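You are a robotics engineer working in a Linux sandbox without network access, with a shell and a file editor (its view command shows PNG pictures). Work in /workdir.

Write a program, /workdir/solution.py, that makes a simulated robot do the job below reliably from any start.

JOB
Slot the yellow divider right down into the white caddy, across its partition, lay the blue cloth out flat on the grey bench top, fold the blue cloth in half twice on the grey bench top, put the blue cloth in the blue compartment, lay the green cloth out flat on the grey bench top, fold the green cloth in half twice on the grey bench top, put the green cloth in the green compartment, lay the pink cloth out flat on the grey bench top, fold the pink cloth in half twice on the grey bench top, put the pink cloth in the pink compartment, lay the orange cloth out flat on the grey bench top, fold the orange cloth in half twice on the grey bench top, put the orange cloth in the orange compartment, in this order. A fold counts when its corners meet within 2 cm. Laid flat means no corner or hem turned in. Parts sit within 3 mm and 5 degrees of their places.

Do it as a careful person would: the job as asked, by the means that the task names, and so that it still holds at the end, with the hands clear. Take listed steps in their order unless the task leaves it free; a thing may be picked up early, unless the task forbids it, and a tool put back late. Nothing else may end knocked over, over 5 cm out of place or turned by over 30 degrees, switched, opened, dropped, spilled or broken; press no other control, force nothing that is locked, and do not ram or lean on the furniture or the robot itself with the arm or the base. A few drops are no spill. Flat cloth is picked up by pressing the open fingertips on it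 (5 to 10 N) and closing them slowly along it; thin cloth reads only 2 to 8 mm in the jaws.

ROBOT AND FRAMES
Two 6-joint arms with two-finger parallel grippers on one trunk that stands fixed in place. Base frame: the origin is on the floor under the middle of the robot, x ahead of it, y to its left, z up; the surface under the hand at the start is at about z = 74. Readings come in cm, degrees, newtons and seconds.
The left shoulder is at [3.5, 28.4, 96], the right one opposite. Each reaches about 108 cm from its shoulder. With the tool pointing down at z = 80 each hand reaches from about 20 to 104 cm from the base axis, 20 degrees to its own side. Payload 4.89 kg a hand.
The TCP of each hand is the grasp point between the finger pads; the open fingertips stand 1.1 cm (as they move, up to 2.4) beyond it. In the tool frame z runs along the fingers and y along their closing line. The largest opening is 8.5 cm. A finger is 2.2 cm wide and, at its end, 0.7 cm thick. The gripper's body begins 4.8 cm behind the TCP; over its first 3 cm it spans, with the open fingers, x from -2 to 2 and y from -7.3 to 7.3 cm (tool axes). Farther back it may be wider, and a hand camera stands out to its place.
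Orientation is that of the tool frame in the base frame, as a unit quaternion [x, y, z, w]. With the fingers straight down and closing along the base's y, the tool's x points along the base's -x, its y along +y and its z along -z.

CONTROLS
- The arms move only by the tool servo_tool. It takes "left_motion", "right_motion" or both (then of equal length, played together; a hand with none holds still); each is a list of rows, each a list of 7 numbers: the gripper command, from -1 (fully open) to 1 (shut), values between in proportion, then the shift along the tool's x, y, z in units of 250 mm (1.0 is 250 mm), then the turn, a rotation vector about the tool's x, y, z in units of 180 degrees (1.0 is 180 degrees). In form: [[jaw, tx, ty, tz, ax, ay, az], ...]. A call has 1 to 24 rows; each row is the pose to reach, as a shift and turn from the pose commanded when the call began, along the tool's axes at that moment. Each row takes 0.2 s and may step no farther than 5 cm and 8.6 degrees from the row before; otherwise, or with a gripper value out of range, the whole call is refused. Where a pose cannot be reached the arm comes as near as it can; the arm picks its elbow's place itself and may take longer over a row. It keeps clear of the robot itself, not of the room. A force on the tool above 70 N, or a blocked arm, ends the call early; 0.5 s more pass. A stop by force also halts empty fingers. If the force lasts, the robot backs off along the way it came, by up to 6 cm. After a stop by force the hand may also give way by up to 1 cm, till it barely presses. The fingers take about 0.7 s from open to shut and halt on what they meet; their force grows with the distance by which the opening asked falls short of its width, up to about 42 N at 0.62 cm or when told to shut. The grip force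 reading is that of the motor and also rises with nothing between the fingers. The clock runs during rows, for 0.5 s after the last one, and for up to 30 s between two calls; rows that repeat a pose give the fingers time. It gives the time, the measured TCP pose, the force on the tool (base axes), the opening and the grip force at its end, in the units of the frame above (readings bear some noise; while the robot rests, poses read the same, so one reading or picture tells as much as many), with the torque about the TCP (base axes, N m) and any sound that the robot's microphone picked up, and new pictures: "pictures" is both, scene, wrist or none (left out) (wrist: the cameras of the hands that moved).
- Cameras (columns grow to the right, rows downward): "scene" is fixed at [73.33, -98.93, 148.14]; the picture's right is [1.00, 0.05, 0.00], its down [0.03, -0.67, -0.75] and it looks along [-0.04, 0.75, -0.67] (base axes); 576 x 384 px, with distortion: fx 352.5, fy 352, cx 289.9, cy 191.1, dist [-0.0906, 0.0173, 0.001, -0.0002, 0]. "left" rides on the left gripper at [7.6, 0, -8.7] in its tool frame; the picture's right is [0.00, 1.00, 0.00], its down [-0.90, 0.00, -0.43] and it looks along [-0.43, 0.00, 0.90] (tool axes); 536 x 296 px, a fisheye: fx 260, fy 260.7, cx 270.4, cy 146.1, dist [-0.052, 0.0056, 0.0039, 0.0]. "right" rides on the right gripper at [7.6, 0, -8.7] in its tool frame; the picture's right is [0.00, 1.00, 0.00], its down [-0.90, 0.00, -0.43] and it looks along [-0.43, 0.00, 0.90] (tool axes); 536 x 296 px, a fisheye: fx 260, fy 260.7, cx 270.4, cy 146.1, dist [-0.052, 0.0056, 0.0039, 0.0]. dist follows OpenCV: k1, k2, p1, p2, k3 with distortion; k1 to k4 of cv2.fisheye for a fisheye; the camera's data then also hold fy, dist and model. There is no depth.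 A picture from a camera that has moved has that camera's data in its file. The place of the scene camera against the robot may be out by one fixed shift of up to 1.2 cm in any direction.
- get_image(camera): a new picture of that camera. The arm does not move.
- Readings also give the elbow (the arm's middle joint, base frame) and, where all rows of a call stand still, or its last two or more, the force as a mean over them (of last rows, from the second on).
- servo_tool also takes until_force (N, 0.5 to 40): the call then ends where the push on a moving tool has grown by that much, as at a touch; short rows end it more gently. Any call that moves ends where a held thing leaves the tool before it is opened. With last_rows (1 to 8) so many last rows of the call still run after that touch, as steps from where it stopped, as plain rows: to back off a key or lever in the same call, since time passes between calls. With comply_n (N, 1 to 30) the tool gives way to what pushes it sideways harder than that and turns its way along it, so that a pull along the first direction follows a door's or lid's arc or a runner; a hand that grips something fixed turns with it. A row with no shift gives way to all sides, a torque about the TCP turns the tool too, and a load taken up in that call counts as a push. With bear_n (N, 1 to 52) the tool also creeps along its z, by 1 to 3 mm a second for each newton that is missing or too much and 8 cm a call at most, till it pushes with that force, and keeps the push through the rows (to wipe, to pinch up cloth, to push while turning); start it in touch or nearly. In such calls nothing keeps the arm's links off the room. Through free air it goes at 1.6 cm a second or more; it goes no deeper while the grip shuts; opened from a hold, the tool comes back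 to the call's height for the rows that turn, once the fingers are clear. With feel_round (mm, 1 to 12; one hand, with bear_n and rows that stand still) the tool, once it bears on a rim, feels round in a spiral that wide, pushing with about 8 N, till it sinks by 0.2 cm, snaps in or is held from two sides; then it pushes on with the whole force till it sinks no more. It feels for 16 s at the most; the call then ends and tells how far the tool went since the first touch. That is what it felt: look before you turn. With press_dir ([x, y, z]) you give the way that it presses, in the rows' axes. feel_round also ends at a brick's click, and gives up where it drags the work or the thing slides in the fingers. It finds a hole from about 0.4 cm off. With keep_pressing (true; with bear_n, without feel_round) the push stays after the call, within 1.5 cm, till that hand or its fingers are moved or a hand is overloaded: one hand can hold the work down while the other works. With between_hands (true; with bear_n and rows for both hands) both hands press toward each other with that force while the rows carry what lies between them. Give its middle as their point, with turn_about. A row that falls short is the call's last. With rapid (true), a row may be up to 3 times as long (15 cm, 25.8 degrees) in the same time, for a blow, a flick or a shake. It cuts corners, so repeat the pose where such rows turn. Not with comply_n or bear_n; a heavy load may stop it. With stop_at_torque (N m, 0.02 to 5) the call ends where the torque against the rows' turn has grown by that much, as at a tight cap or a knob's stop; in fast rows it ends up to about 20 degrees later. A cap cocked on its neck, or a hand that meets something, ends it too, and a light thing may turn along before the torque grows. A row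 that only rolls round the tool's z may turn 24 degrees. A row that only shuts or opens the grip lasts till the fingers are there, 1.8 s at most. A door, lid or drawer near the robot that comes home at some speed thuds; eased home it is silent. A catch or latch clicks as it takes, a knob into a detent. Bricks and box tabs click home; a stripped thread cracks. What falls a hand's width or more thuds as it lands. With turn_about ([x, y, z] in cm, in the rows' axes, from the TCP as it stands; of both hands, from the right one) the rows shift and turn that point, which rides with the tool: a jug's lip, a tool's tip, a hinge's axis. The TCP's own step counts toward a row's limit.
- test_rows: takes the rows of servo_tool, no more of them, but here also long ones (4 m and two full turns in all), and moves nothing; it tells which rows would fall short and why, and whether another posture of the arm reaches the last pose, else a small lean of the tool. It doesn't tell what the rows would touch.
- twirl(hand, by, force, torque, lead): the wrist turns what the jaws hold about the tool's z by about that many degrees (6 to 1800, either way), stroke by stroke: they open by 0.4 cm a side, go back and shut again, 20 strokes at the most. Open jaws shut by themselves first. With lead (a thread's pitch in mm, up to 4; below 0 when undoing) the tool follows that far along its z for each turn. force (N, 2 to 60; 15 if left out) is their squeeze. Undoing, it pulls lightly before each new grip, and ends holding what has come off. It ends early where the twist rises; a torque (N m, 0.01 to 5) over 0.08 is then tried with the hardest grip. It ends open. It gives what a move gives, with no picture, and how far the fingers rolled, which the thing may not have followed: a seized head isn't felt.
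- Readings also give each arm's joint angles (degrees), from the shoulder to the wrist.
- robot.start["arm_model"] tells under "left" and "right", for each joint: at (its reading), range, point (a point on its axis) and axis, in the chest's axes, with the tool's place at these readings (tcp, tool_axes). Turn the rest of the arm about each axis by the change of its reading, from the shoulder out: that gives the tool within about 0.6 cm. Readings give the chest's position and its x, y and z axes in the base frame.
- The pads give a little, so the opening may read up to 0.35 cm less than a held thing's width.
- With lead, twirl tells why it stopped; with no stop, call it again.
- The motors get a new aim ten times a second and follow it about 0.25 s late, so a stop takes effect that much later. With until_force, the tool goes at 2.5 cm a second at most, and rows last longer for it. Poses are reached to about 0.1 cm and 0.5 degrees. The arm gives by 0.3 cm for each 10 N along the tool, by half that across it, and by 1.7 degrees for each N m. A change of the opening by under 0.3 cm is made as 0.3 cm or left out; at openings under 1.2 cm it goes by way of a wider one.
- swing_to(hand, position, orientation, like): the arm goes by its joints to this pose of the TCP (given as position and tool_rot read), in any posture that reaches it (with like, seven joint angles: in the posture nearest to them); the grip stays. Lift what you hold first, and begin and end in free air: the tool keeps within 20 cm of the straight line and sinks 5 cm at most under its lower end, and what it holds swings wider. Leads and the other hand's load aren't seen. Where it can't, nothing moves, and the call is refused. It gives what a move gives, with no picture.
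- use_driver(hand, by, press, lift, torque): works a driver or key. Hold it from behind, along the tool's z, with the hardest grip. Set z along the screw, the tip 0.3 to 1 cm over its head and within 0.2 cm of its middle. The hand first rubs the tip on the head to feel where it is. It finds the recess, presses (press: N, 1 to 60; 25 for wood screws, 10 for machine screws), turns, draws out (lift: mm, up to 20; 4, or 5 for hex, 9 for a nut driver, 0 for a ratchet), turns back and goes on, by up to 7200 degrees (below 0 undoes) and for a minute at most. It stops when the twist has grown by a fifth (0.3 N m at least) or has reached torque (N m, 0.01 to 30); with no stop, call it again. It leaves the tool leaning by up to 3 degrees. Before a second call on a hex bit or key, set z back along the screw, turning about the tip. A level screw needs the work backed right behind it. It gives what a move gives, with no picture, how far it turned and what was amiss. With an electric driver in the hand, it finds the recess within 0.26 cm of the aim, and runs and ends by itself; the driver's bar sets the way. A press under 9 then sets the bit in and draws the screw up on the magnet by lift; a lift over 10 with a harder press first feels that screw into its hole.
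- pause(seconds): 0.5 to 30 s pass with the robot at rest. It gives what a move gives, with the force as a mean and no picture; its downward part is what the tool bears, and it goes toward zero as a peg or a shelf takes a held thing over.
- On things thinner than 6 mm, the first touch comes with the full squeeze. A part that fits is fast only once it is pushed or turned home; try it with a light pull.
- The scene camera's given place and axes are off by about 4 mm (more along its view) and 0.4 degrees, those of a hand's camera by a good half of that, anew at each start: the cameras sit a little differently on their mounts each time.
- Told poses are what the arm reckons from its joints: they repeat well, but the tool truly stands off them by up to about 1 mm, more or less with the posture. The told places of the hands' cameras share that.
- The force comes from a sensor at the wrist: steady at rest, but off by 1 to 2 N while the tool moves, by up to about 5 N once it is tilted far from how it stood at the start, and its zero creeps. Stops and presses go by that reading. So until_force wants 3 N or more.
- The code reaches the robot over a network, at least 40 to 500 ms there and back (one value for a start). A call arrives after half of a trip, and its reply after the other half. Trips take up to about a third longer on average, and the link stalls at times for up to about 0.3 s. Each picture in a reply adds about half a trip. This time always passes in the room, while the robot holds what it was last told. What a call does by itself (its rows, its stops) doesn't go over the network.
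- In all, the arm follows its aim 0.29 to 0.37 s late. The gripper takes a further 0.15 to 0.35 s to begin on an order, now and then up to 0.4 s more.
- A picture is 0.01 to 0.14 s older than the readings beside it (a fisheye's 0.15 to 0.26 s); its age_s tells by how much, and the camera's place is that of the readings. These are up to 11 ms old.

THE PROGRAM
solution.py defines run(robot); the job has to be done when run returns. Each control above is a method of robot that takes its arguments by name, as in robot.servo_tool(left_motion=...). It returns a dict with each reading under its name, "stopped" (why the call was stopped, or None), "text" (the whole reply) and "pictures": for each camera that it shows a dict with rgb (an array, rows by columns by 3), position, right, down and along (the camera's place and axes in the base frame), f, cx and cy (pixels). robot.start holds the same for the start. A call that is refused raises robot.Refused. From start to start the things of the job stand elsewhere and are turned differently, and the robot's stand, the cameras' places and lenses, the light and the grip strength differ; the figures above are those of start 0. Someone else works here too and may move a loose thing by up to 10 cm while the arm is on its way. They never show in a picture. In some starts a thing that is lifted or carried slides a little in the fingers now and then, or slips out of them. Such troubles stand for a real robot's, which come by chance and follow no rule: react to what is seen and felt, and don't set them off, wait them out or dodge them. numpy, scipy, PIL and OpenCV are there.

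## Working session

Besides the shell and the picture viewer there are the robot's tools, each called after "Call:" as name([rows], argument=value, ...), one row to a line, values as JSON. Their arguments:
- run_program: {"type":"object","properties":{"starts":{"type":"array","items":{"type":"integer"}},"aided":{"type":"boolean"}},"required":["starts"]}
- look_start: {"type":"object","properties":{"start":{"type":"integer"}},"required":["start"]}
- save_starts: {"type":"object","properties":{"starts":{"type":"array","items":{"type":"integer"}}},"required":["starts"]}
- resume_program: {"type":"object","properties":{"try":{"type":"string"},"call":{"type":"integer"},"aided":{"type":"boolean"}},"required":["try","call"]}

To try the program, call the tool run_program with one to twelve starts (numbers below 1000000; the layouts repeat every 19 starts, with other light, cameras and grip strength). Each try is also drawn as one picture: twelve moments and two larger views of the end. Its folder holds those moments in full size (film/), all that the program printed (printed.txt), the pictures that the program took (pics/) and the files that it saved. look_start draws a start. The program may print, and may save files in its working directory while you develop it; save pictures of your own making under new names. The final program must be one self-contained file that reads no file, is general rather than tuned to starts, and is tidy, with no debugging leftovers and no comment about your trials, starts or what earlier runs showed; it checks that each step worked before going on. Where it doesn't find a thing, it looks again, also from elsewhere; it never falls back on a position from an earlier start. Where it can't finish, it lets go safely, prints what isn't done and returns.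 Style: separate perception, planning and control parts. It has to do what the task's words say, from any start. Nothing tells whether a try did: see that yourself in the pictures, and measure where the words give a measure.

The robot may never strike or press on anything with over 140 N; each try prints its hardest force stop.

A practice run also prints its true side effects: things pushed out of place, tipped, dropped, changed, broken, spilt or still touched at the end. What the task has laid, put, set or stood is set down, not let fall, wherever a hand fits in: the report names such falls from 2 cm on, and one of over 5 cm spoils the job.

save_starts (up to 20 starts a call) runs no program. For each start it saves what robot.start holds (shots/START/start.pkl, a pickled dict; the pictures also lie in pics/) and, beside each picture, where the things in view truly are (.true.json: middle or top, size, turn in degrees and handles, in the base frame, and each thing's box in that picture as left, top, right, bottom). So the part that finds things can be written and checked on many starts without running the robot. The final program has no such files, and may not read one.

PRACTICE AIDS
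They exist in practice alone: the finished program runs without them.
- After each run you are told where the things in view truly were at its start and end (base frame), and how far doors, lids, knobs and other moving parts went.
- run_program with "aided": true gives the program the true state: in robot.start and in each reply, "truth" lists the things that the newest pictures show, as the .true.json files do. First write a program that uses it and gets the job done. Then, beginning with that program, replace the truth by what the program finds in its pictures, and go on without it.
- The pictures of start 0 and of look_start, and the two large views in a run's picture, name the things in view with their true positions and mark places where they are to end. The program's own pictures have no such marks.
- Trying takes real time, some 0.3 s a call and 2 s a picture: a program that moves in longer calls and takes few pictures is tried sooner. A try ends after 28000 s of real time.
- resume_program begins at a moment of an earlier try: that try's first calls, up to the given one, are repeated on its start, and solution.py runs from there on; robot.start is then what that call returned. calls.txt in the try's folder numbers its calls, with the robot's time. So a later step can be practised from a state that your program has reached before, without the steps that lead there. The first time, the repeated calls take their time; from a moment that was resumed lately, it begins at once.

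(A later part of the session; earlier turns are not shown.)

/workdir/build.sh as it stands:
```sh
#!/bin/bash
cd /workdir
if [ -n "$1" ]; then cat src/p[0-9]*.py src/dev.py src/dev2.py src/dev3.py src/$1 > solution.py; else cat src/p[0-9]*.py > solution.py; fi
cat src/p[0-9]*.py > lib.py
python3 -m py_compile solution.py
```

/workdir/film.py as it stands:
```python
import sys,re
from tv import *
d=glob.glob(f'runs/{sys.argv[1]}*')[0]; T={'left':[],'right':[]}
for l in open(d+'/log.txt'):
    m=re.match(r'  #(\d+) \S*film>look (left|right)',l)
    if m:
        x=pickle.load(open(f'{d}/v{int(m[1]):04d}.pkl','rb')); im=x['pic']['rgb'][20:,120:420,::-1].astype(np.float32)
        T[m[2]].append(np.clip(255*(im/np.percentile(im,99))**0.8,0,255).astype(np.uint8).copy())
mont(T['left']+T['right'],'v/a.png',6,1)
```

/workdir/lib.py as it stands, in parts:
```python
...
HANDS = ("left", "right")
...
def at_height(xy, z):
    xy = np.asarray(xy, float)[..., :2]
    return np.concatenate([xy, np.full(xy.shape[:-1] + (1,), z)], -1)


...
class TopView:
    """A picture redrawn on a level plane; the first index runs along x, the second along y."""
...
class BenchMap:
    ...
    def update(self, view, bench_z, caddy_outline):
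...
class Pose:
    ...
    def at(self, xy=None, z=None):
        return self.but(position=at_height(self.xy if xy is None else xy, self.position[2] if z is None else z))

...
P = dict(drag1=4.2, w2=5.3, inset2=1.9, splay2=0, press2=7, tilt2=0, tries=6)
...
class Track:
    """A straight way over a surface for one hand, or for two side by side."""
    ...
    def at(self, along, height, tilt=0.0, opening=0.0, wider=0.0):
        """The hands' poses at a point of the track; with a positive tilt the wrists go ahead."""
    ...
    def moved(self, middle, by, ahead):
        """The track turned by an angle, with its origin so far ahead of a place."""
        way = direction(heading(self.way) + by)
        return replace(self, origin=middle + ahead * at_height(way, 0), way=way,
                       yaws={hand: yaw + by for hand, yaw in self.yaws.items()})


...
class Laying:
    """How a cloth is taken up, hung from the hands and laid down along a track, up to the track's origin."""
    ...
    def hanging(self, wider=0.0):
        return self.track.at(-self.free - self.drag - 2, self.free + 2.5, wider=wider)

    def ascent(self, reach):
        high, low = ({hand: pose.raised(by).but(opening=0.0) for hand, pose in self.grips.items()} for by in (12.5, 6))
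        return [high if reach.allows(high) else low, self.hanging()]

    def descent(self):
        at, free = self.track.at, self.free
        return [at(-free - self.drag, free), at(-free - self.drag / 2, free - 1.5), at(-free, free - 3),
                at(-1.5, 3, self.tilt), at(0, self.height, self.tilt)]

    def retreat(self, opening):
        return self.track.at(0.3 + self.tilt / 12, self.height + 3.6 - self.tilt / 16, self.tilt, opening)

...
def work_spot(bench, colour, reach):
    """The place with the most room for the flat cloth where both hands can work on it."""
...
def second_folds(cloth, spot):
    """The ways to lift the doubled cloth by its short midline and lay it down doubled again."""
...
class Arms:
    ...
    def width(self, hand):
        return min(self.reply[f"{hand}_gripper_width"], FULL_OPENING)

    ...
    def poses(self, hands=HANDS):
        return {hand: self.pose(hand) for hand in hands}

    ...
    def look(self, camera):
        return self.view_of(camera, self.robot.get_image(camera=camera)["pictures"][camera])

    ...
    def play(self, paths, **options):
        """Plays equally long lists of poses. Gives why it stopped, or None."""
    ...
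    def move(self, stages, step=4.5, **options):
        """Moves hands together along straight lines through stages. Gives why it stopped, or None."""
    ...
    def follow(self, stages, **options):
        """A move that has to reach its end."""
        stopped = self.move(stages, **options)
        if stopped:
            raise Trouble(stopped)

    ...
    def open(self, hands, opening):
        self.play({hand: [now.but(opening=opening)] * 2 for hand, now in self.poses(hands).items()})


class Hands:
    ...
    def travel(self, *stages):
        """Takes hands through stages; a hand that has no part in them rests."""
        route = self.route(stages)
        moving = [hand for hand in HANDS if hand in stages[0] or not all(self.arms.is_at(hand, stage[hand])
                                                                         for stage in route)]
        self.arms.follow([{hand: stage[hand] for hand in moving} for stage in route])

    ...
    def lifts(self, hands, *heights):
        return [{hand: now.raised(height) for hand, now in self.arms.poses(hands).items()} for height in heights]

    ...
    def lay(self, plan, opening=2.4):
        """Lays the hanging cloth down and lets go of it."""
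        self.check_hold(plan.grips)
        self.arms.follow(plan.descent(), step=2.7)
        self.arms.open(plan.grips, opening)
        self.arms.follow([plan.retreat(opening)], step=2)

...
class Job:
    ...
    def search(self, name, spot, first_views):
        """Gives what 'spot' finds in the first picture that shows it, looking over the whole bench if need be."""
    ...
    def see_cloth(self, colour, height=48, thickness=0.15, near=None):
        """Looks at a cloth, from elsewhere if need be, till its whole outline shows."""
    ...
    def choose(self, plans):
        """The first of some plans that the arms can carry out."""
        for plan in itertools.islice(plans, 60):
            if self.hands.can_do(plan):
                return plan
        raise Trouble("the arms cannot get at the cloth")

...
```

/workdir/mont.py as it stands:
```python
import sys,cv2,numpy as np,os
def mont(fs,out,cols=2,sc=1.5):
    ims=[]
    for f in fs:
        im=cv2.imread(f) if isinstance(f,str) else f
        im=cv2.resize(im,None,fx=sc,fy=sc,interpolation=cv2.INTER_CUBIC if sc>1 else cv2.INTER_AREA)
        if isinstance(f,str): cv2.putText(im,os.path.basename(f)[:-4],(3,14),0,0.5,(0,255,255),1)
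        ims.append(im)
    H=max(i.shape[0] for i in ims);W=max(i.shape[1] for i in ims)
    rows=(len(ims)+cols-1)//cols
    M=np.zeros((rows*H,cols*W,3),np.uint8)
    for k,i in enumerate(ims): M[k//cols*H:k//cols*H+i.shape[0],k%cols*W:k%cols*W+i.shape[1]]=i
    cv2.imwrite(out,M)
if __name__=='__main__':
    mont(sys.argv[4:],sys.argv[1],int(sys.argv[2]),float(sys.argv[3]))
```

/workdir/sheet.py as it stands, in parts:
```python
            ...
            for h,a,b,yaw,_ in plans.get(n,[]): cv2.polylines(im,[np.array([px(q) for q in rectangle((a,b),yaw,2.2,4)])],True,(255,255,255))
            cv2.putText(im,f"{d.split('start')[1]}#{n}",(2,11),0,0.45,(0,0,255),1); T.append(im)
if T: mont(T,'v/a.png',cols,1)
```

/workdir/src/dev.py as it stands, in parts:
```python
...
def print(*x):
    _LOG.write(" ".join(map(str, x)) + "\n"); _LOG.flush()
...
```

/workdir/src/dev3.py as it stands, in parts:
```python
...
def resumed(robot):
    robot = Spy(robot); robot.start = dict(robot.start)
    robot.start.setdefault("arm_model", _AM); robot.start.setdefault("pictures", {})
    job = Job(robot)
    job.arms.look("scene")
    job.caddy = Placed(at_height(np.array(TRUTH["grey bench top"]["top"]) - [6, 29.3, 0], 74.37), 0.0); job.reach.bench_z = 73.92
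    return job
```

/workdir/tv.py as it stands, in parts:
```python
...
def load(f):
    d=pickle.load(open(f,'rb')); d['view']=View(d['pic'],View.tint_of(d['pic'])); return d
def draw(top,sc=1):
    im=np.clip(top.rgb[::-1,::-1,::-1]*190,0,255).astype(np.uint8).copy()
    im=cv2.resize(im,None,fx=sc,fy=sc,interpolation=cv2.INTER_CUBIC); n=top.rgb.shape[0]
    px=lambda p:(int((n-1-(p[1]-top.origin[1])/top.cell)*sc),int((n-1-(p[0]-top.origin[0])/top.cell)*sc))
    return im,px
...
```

```bash
cd /workdir; python3 sheet.py 020; python3 film.py 020
```

```text
== 020_start134
3 blue 0.4 | t214 [25.5 12.4 25.7 12.7] 0.9 | T [25.2 0.8 25.2 0.4 25.5 24.9] [0.1 1.6 1. 0.1] 0.51 top1.6 > 2 way-180 t42 s9 d6 W [0.48 0.36] 
VAR FILM 9 [[5.6 9.6 -2.9] [-9.8 1.0 -2.0] [-10.2 -0.3 -2.4] [5.5 9.3 -2.9]] [(0.48 32.7) (0.36 32.5)] 
VAR FILM 12 [[1.1 5.5 -10.0] [-1.8 4.6 -9.0] [-1.2 3.7 -10.3] [1.0 5.5 -10.2]] [(0.48 32.6) (0.36 32.7)] 
VAR FILM 15 [[10.1 5.9 -0.9] [7.6 5.0 -1.0] [9.7 3.4 -1.0] [10.3 5.6 -1.0]] [(0.39 33.2) (0.36 32.5)] 
VAR FILM 19 [[14.3 4.9 -2.3] [11.7 4.1 -2.5] [13.6 2.3 -2.5] [14.4 4.5 -2.5]] [(2.41 0.1) (2.35 0.0)] 
21 blue 0.7 | t250 [13.3 13.1 12.6 13.3] 0.8 | T [2.7 2.6 2.3 0.4 2.7 2.7] [0.3 0.1 0.1 0.1] 0.28 top3.5 
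VAR FILM 24 [[11.1 6.1 0.0] [8.7 5.2 -0.2] [10.7 3.6 -0.2] [11.3 5.8 -0.2]] [(1.2 2.3)] 
VAR FILM 26 [[10.9 6.3 0.1] [8.5 5.3 -0.1] [10.6 3.8 -0.1] [11.1 6.0 -0.1]] [(0.87 31.5)] 
VAR FILM 28 [[1.2 6.1 -11.4] [-2.0 5.6 -10.4] [-4.0 3.8 -12.0] [-2.8 4.7 -12.3]] [(0.84 30.7)] 
33 blue 0.7 | t271 [12.9 12.5 15.1 12.9] 1.6 | T [2.2 5.4 1.7 2.1 3.3 4.4] [0.1 0.3 0.1 0.1] 0.29 top2.4 
```

View /workdir/v/a.png

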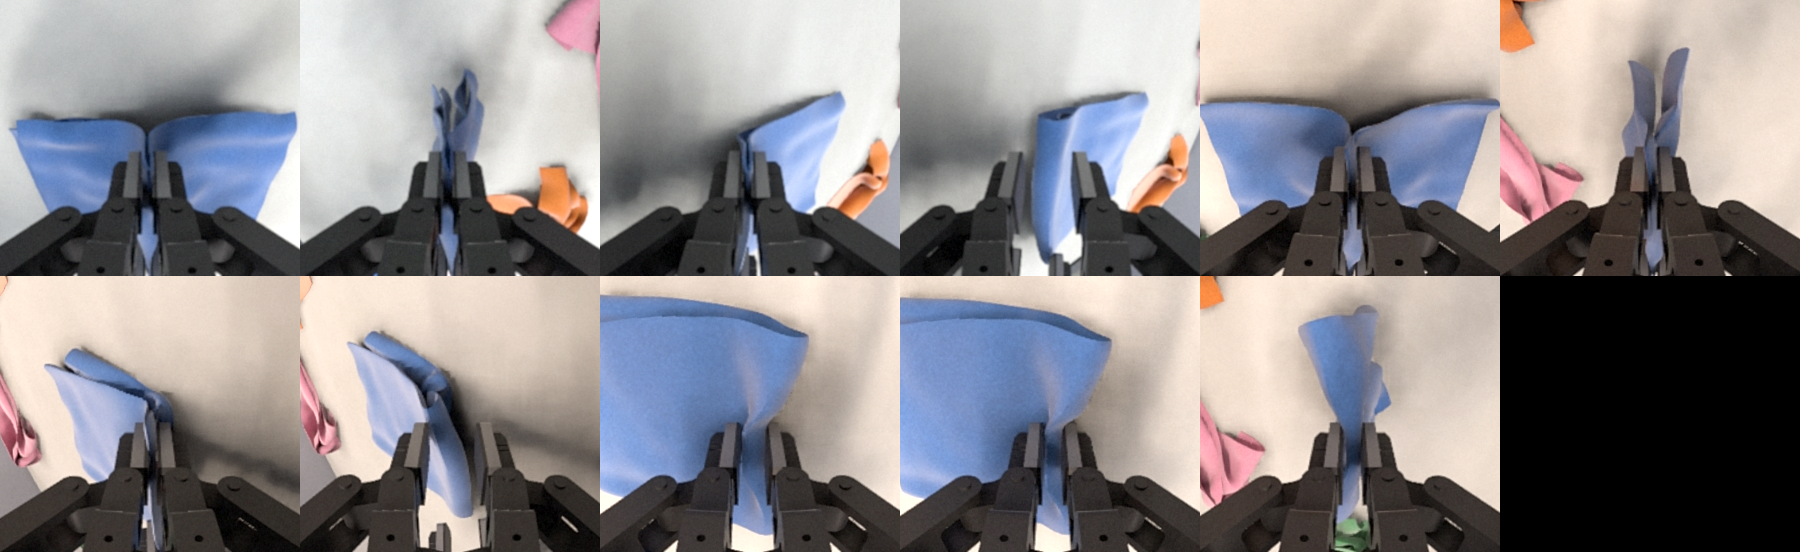

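```bash
cd /workdir && cat > src/e13.py <<'E'
def run(robot):
    job = resumed(robot); colour = "blue"; A = job.arms; H = job.hands
    c = np.array(TRUTH["blue cloth"]["centre"])
    cloth = job.see_cloth(colour, 42, 0.4, c[:2]); spot = work_spot(job.bench, colour, job.reach)
    P.update(inset2=1.7, w2=5.5, tilt2=0)
    plan = replace(job.choose(second_folds(cloth, spot)), free=10.4, height=0.6, drag=8); way = plan.track.way
    def film(hs=HANDS): [A.look(h) for h in hs]; print("VAR FILM", _N[0], (np.array(TRUTH["blue cloth"]["own_corners"]) - np.mean([p.tips for p in A.poses(hs).values()], 0)).round(1).tolist(), [(A.width(h), A.reply[h + "_grip_force"]) for h in hs])
    by = plan.grips["left"].yaw - plan.track.yaws["left"]
    line = plan.track.moved(at_height(np.mean([p.tips for p in plan.grips.values()], 0), job.z), by, -0.7)
    H.travel(*(line.at(0, h, 0, 5.5) for h in (1.2, 0.7, 0.45)))
    A.move([line.at((5.5 - w) / 2, 0.45, 0, w) for w in (5.5, 5.5, 5, 4.4, 3.8, 3.2, 2.6, 2, 1.4)] + [line.at(2.5, 0.45, 0, 0)] * 2, bear_n=6); film()
    A.move(H.lifts(HANDS, 0.25, 0.3, 0.35, 0.5, 3))
    A.follow(plan.ascent(job.reach), step=2.7); film()
    A.follow(plan.descent(), step=2.7); film()
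    A.open(HANDS, 2.4); A.follow([plan.retreat(2.4)], step=2); film()
    cloth = job.see_cloth(colour, 30, 0.7, spot[:2])
    t = Track(plan.track.origin, way, {"right": plan.track.yaws["right"]}); r = ["right"]
    H.travel(*(t.at(-0.6 + 2.4, h, 5, 4.8) for h in (1.5, 0.6, 0.2)))
    A.move([t.at(-0.6 + w / 2, 0.2, 5, w) for w in (4.8, 4.8, 4.8, 4.2, 3.6, 3, 2.5, 2, 1.4)], bear_n=5); film(r)
    A.play({"right": [t.at(-0.3, 0.2, 5, 0)["right"]] * 3}); film(r)
    p = Laying(t.at(0, 0), t, 10.3, 6, 0, 0.7)
    A.follow([t.at(-4, p.free), p.hanging()], step=2.7); film(r)
    H.lay(p)
    job.see_cloth(colour, 30, 0.7, spot[:2])
E
./build.sh e13.py
```

```text
(no output)
```

Call:
resume_program(try="015_start134", call=74, aided=true)

```text
start 134: the program ran to its end; ended at 269 s after 33 calls; force stops 0; side effects: none; picture: runs/021_start134/film.png
truly, at the start (base frame, cm): yellow divider middle [64.0, -16.0, 77.2], turned -90.0 degrees; blue cloth middle [54.8, 25.2, 75.8], its own corners [[59.8, 26.9, 74.1], [52.1, 29.3, 74.1], [45.1, 16.2, 74.3], [65.0, 19.9, 74.1]], 36% lying open; grey bench top top [70.0, -7.7, 74.0], turned -90.0 degrees; blue compartment top [55.6, -28.6, 74.4], turned -90.0 degrees; green cloth middle [74.2, 36.4, 75.7], its own corners [[77.2, 35.9, 74.1], [71.4, 27.7, 76.2], [79.7, 33.1, 78.0], [76.8, 47.6, 74.1]], 25% lying open; green compartment top [55.6, -45.4, 74.4], turned -90.0 degrees; pink cloth middle [90.0, 17.8, 75.4], its own corners [[85.2, 23.8, 74.1], [84.4, 16.0, 74.1], [97.6, 8.1, 74.1], [98.3, 11.3, 74.2]], 26% lying open; pink compartment top [72.4, -28.6, 74.4], turned -90.0 degrees; orange cloth middle [86.2, -7.5, 75.5], its own corners [[84.2, 1.5, 74.1], [90.4, -6.4, 74.1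], [91.0, -17.7, 74.5], [74.4, -4.6, 74.1]], 38% lying open; orange compartment top [72.4, -45.4, 74.4], turned -90.0 degrees; white cloth caddy middle [64.0, -37.0, 76.0], turned -90.0 degrees; divider stand middle [64.0, -16.0, 75.1], turned -90.0 degrees
truly, at the end (base frame, cm): yellow divider middle [63.8, -37.0, 77.0], turned -90.0 degrees; blue cloth middle [63.4, 7.6, 75.5], its own corners [[65.7, 16.0, 74.2], [63.2, 13.7, 74.1], [70.5, 7.3, 74.1], [68.7, 10.4, 74.1]], 26% lying open; grey bench top top [70.0, -7.7, 74.0], turned -90.0 degrees; blue compartment top [55.4, -28.6, 74.4], turned -90.0 degrees; green cloth middle [74.2, 36.4, 75.7], its own corners [[77.2, 35.9, 74.1], [71.4, 27.7, 76.2], [79.7, 33.1, 78.0], [76.8, 47.6, 74.1]], 25% lying open; green compartment top [55.5, -45.4, 74.4], turned -90.0 degrees; pink cloth middle [90.0, 17.8, 75.4], its own corners [[85.2, 23.8, 74.1], [84.4, 16.0, 74.1], [97.6, 8.1, 74.1], [98.3, 11.3, 74.2]], 26% lying open; pink compartment top [72.2, -28.5, 74.4], turned -90.0 degrees; orange cloth middle [86.2, -7.5, 75.5], its own corners [[84.2, 1.5, 74.1], [90.4, -6.4, 74.1], [91.0, -17.7, 74.5], [74.5, -4.6, 74.1]], 38% lying open; orange compartment top [72.3, -45.3, 74.4], turned -90.0 degrees; divider stand middle [64.0, -16.0, 75.1], turned -90.0 degrees
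```

```bash
cd /workdir; python3 sheet.py 021; python3 film.py 021
```

```text
== 021_start134
3 blue 0.4 | t214 [25.5 12.4 25.7 12.7] 0.9 | T [25.2 0.8 25.2 0.4 25.5 24.9] [0.1 1.6 1. 0.1] 0.51 top1.6 > 2 way-180 t0 s6 d6 
VAR FILM 8 [[5.0 10.3 -0.2] [-11.9 -0.6 1.0] [-12.0 -1.0 0.4] [5.4 10.0 -0.2]] [(0.92 32.8) (0.36 32.8)] 
VAR FILM 12 [[0.3 4.6 -10.2] [-1.8 3.5 -11.4] [-3.9 -1.6 -12.5] [0.5 1.9 -12.3]] [(0.87 32.9) (0.31 32.6)] 
VAR FILM 15 [[10.2 5.2 -0.6] [9.8 4.8 -0.5] [13.7 -1.2 -0.6] [11.9 2.2 -0.6]] [(0.87 32.7) (0.31 32.3)] 
VAR FILM 19 [[10.8 5.2 -4.0] [10.4 4.7 -4.0] [14.3 -1.2 -4.0] [12.5 2.2 -4.0]] [(2.41 0.2) (2.41 0.2)] 
21 blue 0.7 | t246 [11.6 15.3 18.4 12.6] 5.1 | T [0.6 7.1 3.8 3.4 7.3 3.3] [0.1 0.1 0.1 0.1] 0.29 top3.0 
VAR FILM 24 [[10.0 5.6 -0.2] [9.6 5.2 -0.2] [13.8 -0.7 -0.2] [11.8 2.7 -0.2]] [(1.15 1.6)] 
VAR FILM 26 [[9.8 5.6 -0.2] [9.4 5.2 -0.2] [13.7 -0.6 -0.2] [11.6 2.7 -0.2]] [(0.81 33.5)] 
VAR FILM 28 [[0.2 6.0 -9.7] [-2.9 5.1 -11.2] [-4.7 0.0 -12.1] [-3.7 1.4 -12.1]] [(0.64 28.2)] 
33 blue 0.7 | t268 [15.6 11.5 15.3 13. ] 2.7 | T [3.4 9.7 3.6 6.4 9.9 6.4] [0.2 0.1 0.1 0.1] 0.26 top4.9 
```

View /workdir/v/a.png

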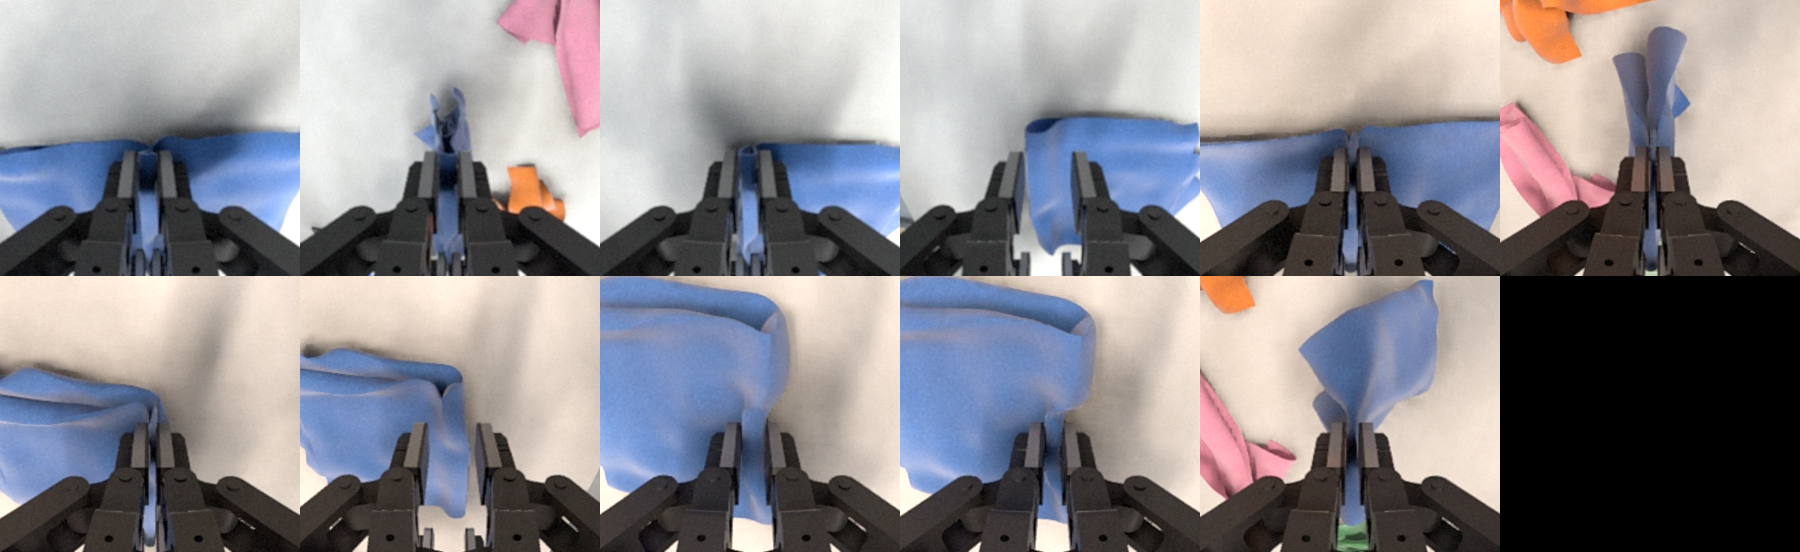

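```bash
cd /workdir && cat > t9.py <<'E'
import sys,re,glob
for run in sys.argv[1:]:
  for d in sorted(glob.glob(f'runs/{run}_*')):
    buf=[]
    for l in open(d+'/log.txt'):
        if l.startswith('  #') and ' w' in l:
            ws=re.findall(r' w([\d.]+) g([\d.]+)',l); t=re.search(r't=([\d.]+)',l)[1]
            buf.append((float(t),' '.join(f"{a}/{float(b):.0f}" for a,b in ws) if float(ws[0][0])<1.3 else None))
        if l.startswith('SEE'):
            th=l.split()[3]
            if th in('0.7','1.0'): print(d[5:8],d[-3:],th,' | '.join(f"{t-p[0]:.1f}s {w}" for p,(t,w) in zip(buf,buf[1:]) if w)[:150],'=>',max(map(float,l.split('T [')[1].split(']')[0].split())))
            buf=[]
E
python3 t9.py 014 015 018 019 020 021 | sort -k3,3 -s; grep -E "shut" runs/018*/log.txt runs/015_start133/log.txt | cut -c1-420 | sed -n '1p;3p;5p'
```

```text
014 119 0.7 8.5s 0.56/4 1.04/24 | 1.7s 0.52/2 1.0/24 | 3.4s 0.36/26 1.0/24 | 2.7s 0.4/26 1.0/24 => 3.9
014 120 0.7 9.6s 0.44/3 0.85/24 | 2.7s 0.44/2 0.4/24 | 3.0s 0.44/2 0.4/25 | 3.0s 0.44/4 0.4/25 => 1.9
014 121 0.7 10.6s 0.48/6 0.52/5 | 2.1s 0.48/6 0.52/6 | 3.3s 0.48/6 0.52/5 | 3.8s 0.48/6 0.48/22 => 1.2
015 133 0.7 8.5s 0.51/8 0.41/7 | 1.8s 0.49/7 0.41/6 | 3.0s 0.49/7 0.35/6 | 3.1s 0.51/8 0.43/7 => 1.4
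015 133 0.7 10.0s 0.43/30 0.49/7 | 1.9s 0.43/30 0.43/6 | 2.8s 0.43/30 0.43/6 | 3.0s 0.43/30 0.49/6 => 3.6
015 134 0.7 8.9s 0.45/7 0.76/12 | 2.8s 0.45/7 0.31/33 | 3.3s 0.45/6 0.31/33 | 3.2s 0.45/6 0.31/33 => 3.0
015 134 0.7 9.3s 0.39/7 0.31/32 | 2.0s 0.39/7 0.31/33 | 3.1s 0.39/6 0.31/33 | 3.2s 0.45/7 0.31/33 => 4.0
015 135 0.7 10.4s 0.51/25 0.51/5 | 2.4s 0.37/39 0.31/39 | 2.8s 0.37/39 0.31/39 | 3.0s 0.37/38 0.31/39 => 4.9
015 135 0.7 9.9s 0.48/8 0.37/39 | 1.8s 0.44/6 0.37/39 | 3.0s 0.41/5 0.37/39 | 2.9s 0.44/6 0.37/39 => 3.1
015 137 0.7 9.0s 0.44/35 0.56/7 | 2.3s 0.44/35 0.28/35 | 2.8s 0.44/35 0.28/35 | 2.9s 0.44/35 0.32/35 => 1.6
015 144 0.7 9.2s 0.84/44 0.4/7 | 1.8s 0.84/43 0.4/6 | 2.8s 0.84/43 0.4/7 | 2.9s 0.84/43 0.4/7 => 1.9
015 144 0.7 7.9s 0.4/8 0.32/44 | 1.8s 0.36/6 0.32/43 | 2.8s 0.36/6 0.32/44 | 2.9s 0.36/7 0.32/44 => 4.4
015 144 0.7 8.0s 1.0/38 0.4/9 | 1.7s 1.0/36 0.4/8 | 2.9s 0.44/12 0.4/8 | 3.0s 0.44/13 0.44/10 => 1.8
015 146 0.7 8.0s 0.55/4 0.53/5 | 1.8s 0.55/4 0.53/5 | 2.8s 0.53/3 0.53/6 | 3.0s 0.6/5 0.53/6 => 1.5
018 134 0.7 9.8s 0.48/5 0.87/31 | 2.0s 0.45/4 0.84/30 | 2.5s 0.45/4 0.84/30 | 3.8s 0.45/4 0.84/30 | 2.9s 0.45/4 0.84/29 | 2.4s 0.45/5 0.84/30 | 3.0s 0.48/5 0.84/2 => 2.7
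019 134 0.7 9.6s 0.53/7 | 13.9s 0.84/17 | 2.6s 0.81/17 0.39/4 | 4.3s 0.81/17 0.39/3 | 4.5s 0.81/17 0.45/4 => 2.5
019 134 0.7 3.6s 1.29/0 | 2.9s 0.64/10 | 3.4s 0.31/33 | 3.7s 0.31/33 => 2.1
020 134 0.7 6.4s 0.64/18 0.39/33 | 2.7s 0.48/33 0.36/32 | 4.2s 0.48/33 0.36/33 | 5.0s 0.39/33 0.36/32 => 2.7
020 134 0.7 2.8s 1.2/2 | 2.1s 0.87/32 | 3.5s 0.84/31 | 3.8s 0.84/31 => 5.4
021 134 0.7 3.9s 0.92/33 0.36/33 | 3.1s 0.87/33 0.31/33 | 3.6s 0.87/33 0.31/33 | 4.5s 0.87/33 0.31/32 => 7.3
021 134 0.7 2.8s 1.15/2 | 3.0s 0.81/34 | 3.5s 0.64/28 | 3.9s 0.64/28 => 9.9
014 119 1.0 5.1s 0.33/26 | 5.6s 0.33/25 | 0.9s 0.33/26 | 2.8s 0.33/26 => 3.2
014 120 1.0 5.2s 0.56/3 | 2.9s 0.56/3 => 1.5
014 121 1.0 9.5s 0.6/2 | 5.9s 0.4/22 | 3.1s 0.4/22 => 0.9
015 133 1.0 4.4s 0.84/29 | 5.7s 0.27/30 | 1.0s 0.27/30 | 3.0s 0.27/30 => 2.8
015 133 1.0 4.1s 0.27/30 | 5.4s 0.27/30 | 3.0s 0.27/30 => 7.8
015 134 1.0 9.2s 0.36/8 | 5.7s 0.36/7 | 3.2s 0.39/8 => 2.1
015 134 1.0 9.6s 0.28/33 | 5.8s 0.25/33 | 2.1s 0.25/33 | 3.2s 0.25/32 => 3.4
015 135 1.0 5.6s 0.37/8 | 0.9s 0.37/8 | 3.0s 0.37/9 => 4.3
015 135 1.0 10.1s 0.31/39 | 5.6s 0.27/39 | 1.7s 0.27/39 | 3.0s 0.27/39 => 3.0
015 137 1.0 5.5s 0.8/28 | 0.8s 0.8/28 | 2.9s 0.8/28 => 2.6
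015 144 1.0 5.6s 0.76/38 | 1.0s 0.76/39 | 2.9s 0.76/38 => 14.6
015 144 1.0 4.6s 0.28/44 | 5.5s 0.28/44 | 1.0s 0.28/43 | 3.0s 0.28/44 => 4.1
015 144 1.0 13.5s 0.32/18 | 5.6s 0.32/17 | 2.0s 0.32/17 | 3.0s 0.32/18 => 2.3
015 146 1.0 5.2s 0.93/24 | 5.2s 0.88/24 | 3.0s 0.8/22 => 11.2
runs/018_start134/log.txt:  #6 41s t=230.7 pinch>pinch>shut | l [58.8, 17.31, 76.75] F[0.57, -1.07, 7.42] w0.48 g5.1 | r [63.12, 9.54, 76.69] F[0.96, 0.71, 7.35] w0.87 g31.3
runs/015_start133/log.txt:  #33 157s t=83.3 put_away>lay_flat>pinch>pinch>shut | l [61.92, 15.72, 76.73] F[-0.94, -0.08, 7.63] w0.43 g4.0 | r [48.14, 13.33, 76.72] F[-0.22, 0.57, 7.17] w0.19 g30.0
runs/015_start133/log.txt:  #60 408s t=159.0 fold>fold>pinch>pinch>shut | l [58.51, 14.84, 76.78] F[-1.06, -1.78, 7.28] w0.51 g7.8 | r [65.17, 8.34, 76.71] F[-1.0, 1.01, 7.5] w0.41 g6.7
```

```bash
cd /workdir && cat > z.py <<'E'
import sys,pickle,glob,numpy as np,cv2
from mont import mont
T=[]
for a in sys.argv[2:]:
    r,ns=a.split(':'); d=glob.glob(f'runs/{r}*')[0]
    for n in ns.split(','):
        x=pickle.load(open(f'{d}/v{int(n):04d}.pkl','rb')); im=x['pic']['rgb'][110:230,225:325,::-1].astype(np.float32)
        im=cv2.resize(np.clip(255*(im/np.percentile(im,97))**0.65,0,255).astype(np.uint8),None,fx=3,fy=3,interpolation=cv2.INTER_CUBIC)
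        cv2.putText(im,f"{r}#{n}",(2,14),0,0.5,(0,0,255),1); T.append(im)
mont(T,'v/a.png',int(sys.argv[1]),1)
E
python3 z.py 6 018:8,14,23,27 019:10,19 020:8,11,18 021:7,11,18
```

```text
(no output)
```

View /workdir/v/a.png

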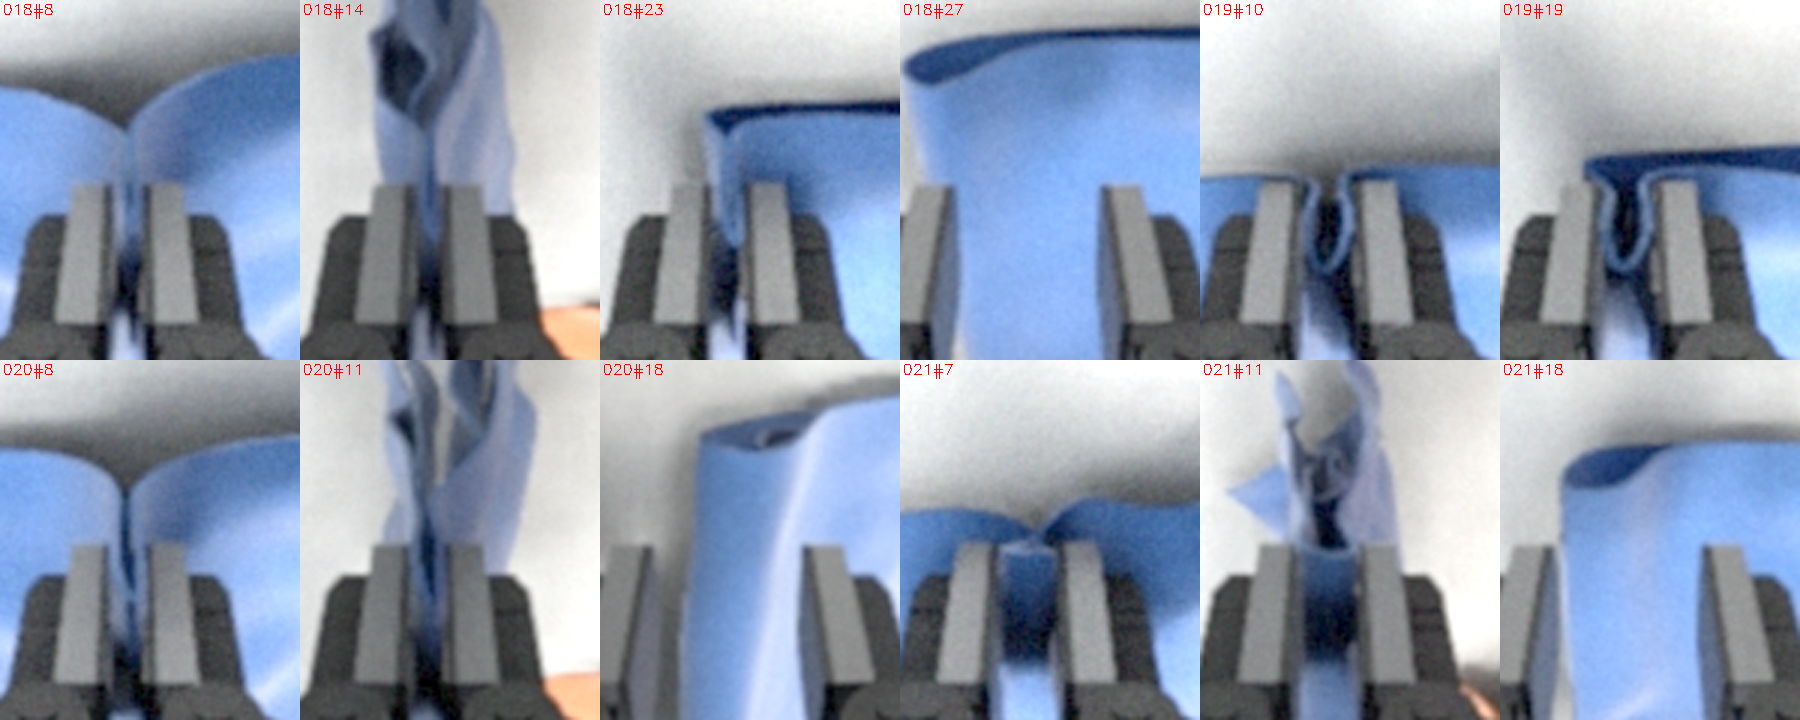

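```bash
cd /workdir
cat > t10.py <<'E'
import sys
from tv import *
T=[]
for run in sys.argv[1:]:
  for d in sorted(glob.glob(f'runs/{run}_*')):
    for l in open(d+'/log.txt'):
        if l.startswith('SEE') and l.split()[3]=='1.0':
            _,n,cl,th=l.split()[:4]; x=load(f'{d}/v{int(n):04d}.pkl'); t=x['truth'][cl+' cloth']
            top=TopView(x['view'],74.6,x['truth'][cl+' compartment']['top'],9.5,0.07); im,px=draw(top)
            for p in t['own_corners']: cv2.circle(im,px(p),2,(0,255,255),1)
            cv2.putText(im,f"{d.split('start')[1]}#{n}",(2,11),0,0.45,(0,0,255),1); T.append(im)
mont(T,'v/a.png',7,1)
E
python3 t10.py 014 015
```

```text
(no output)
```

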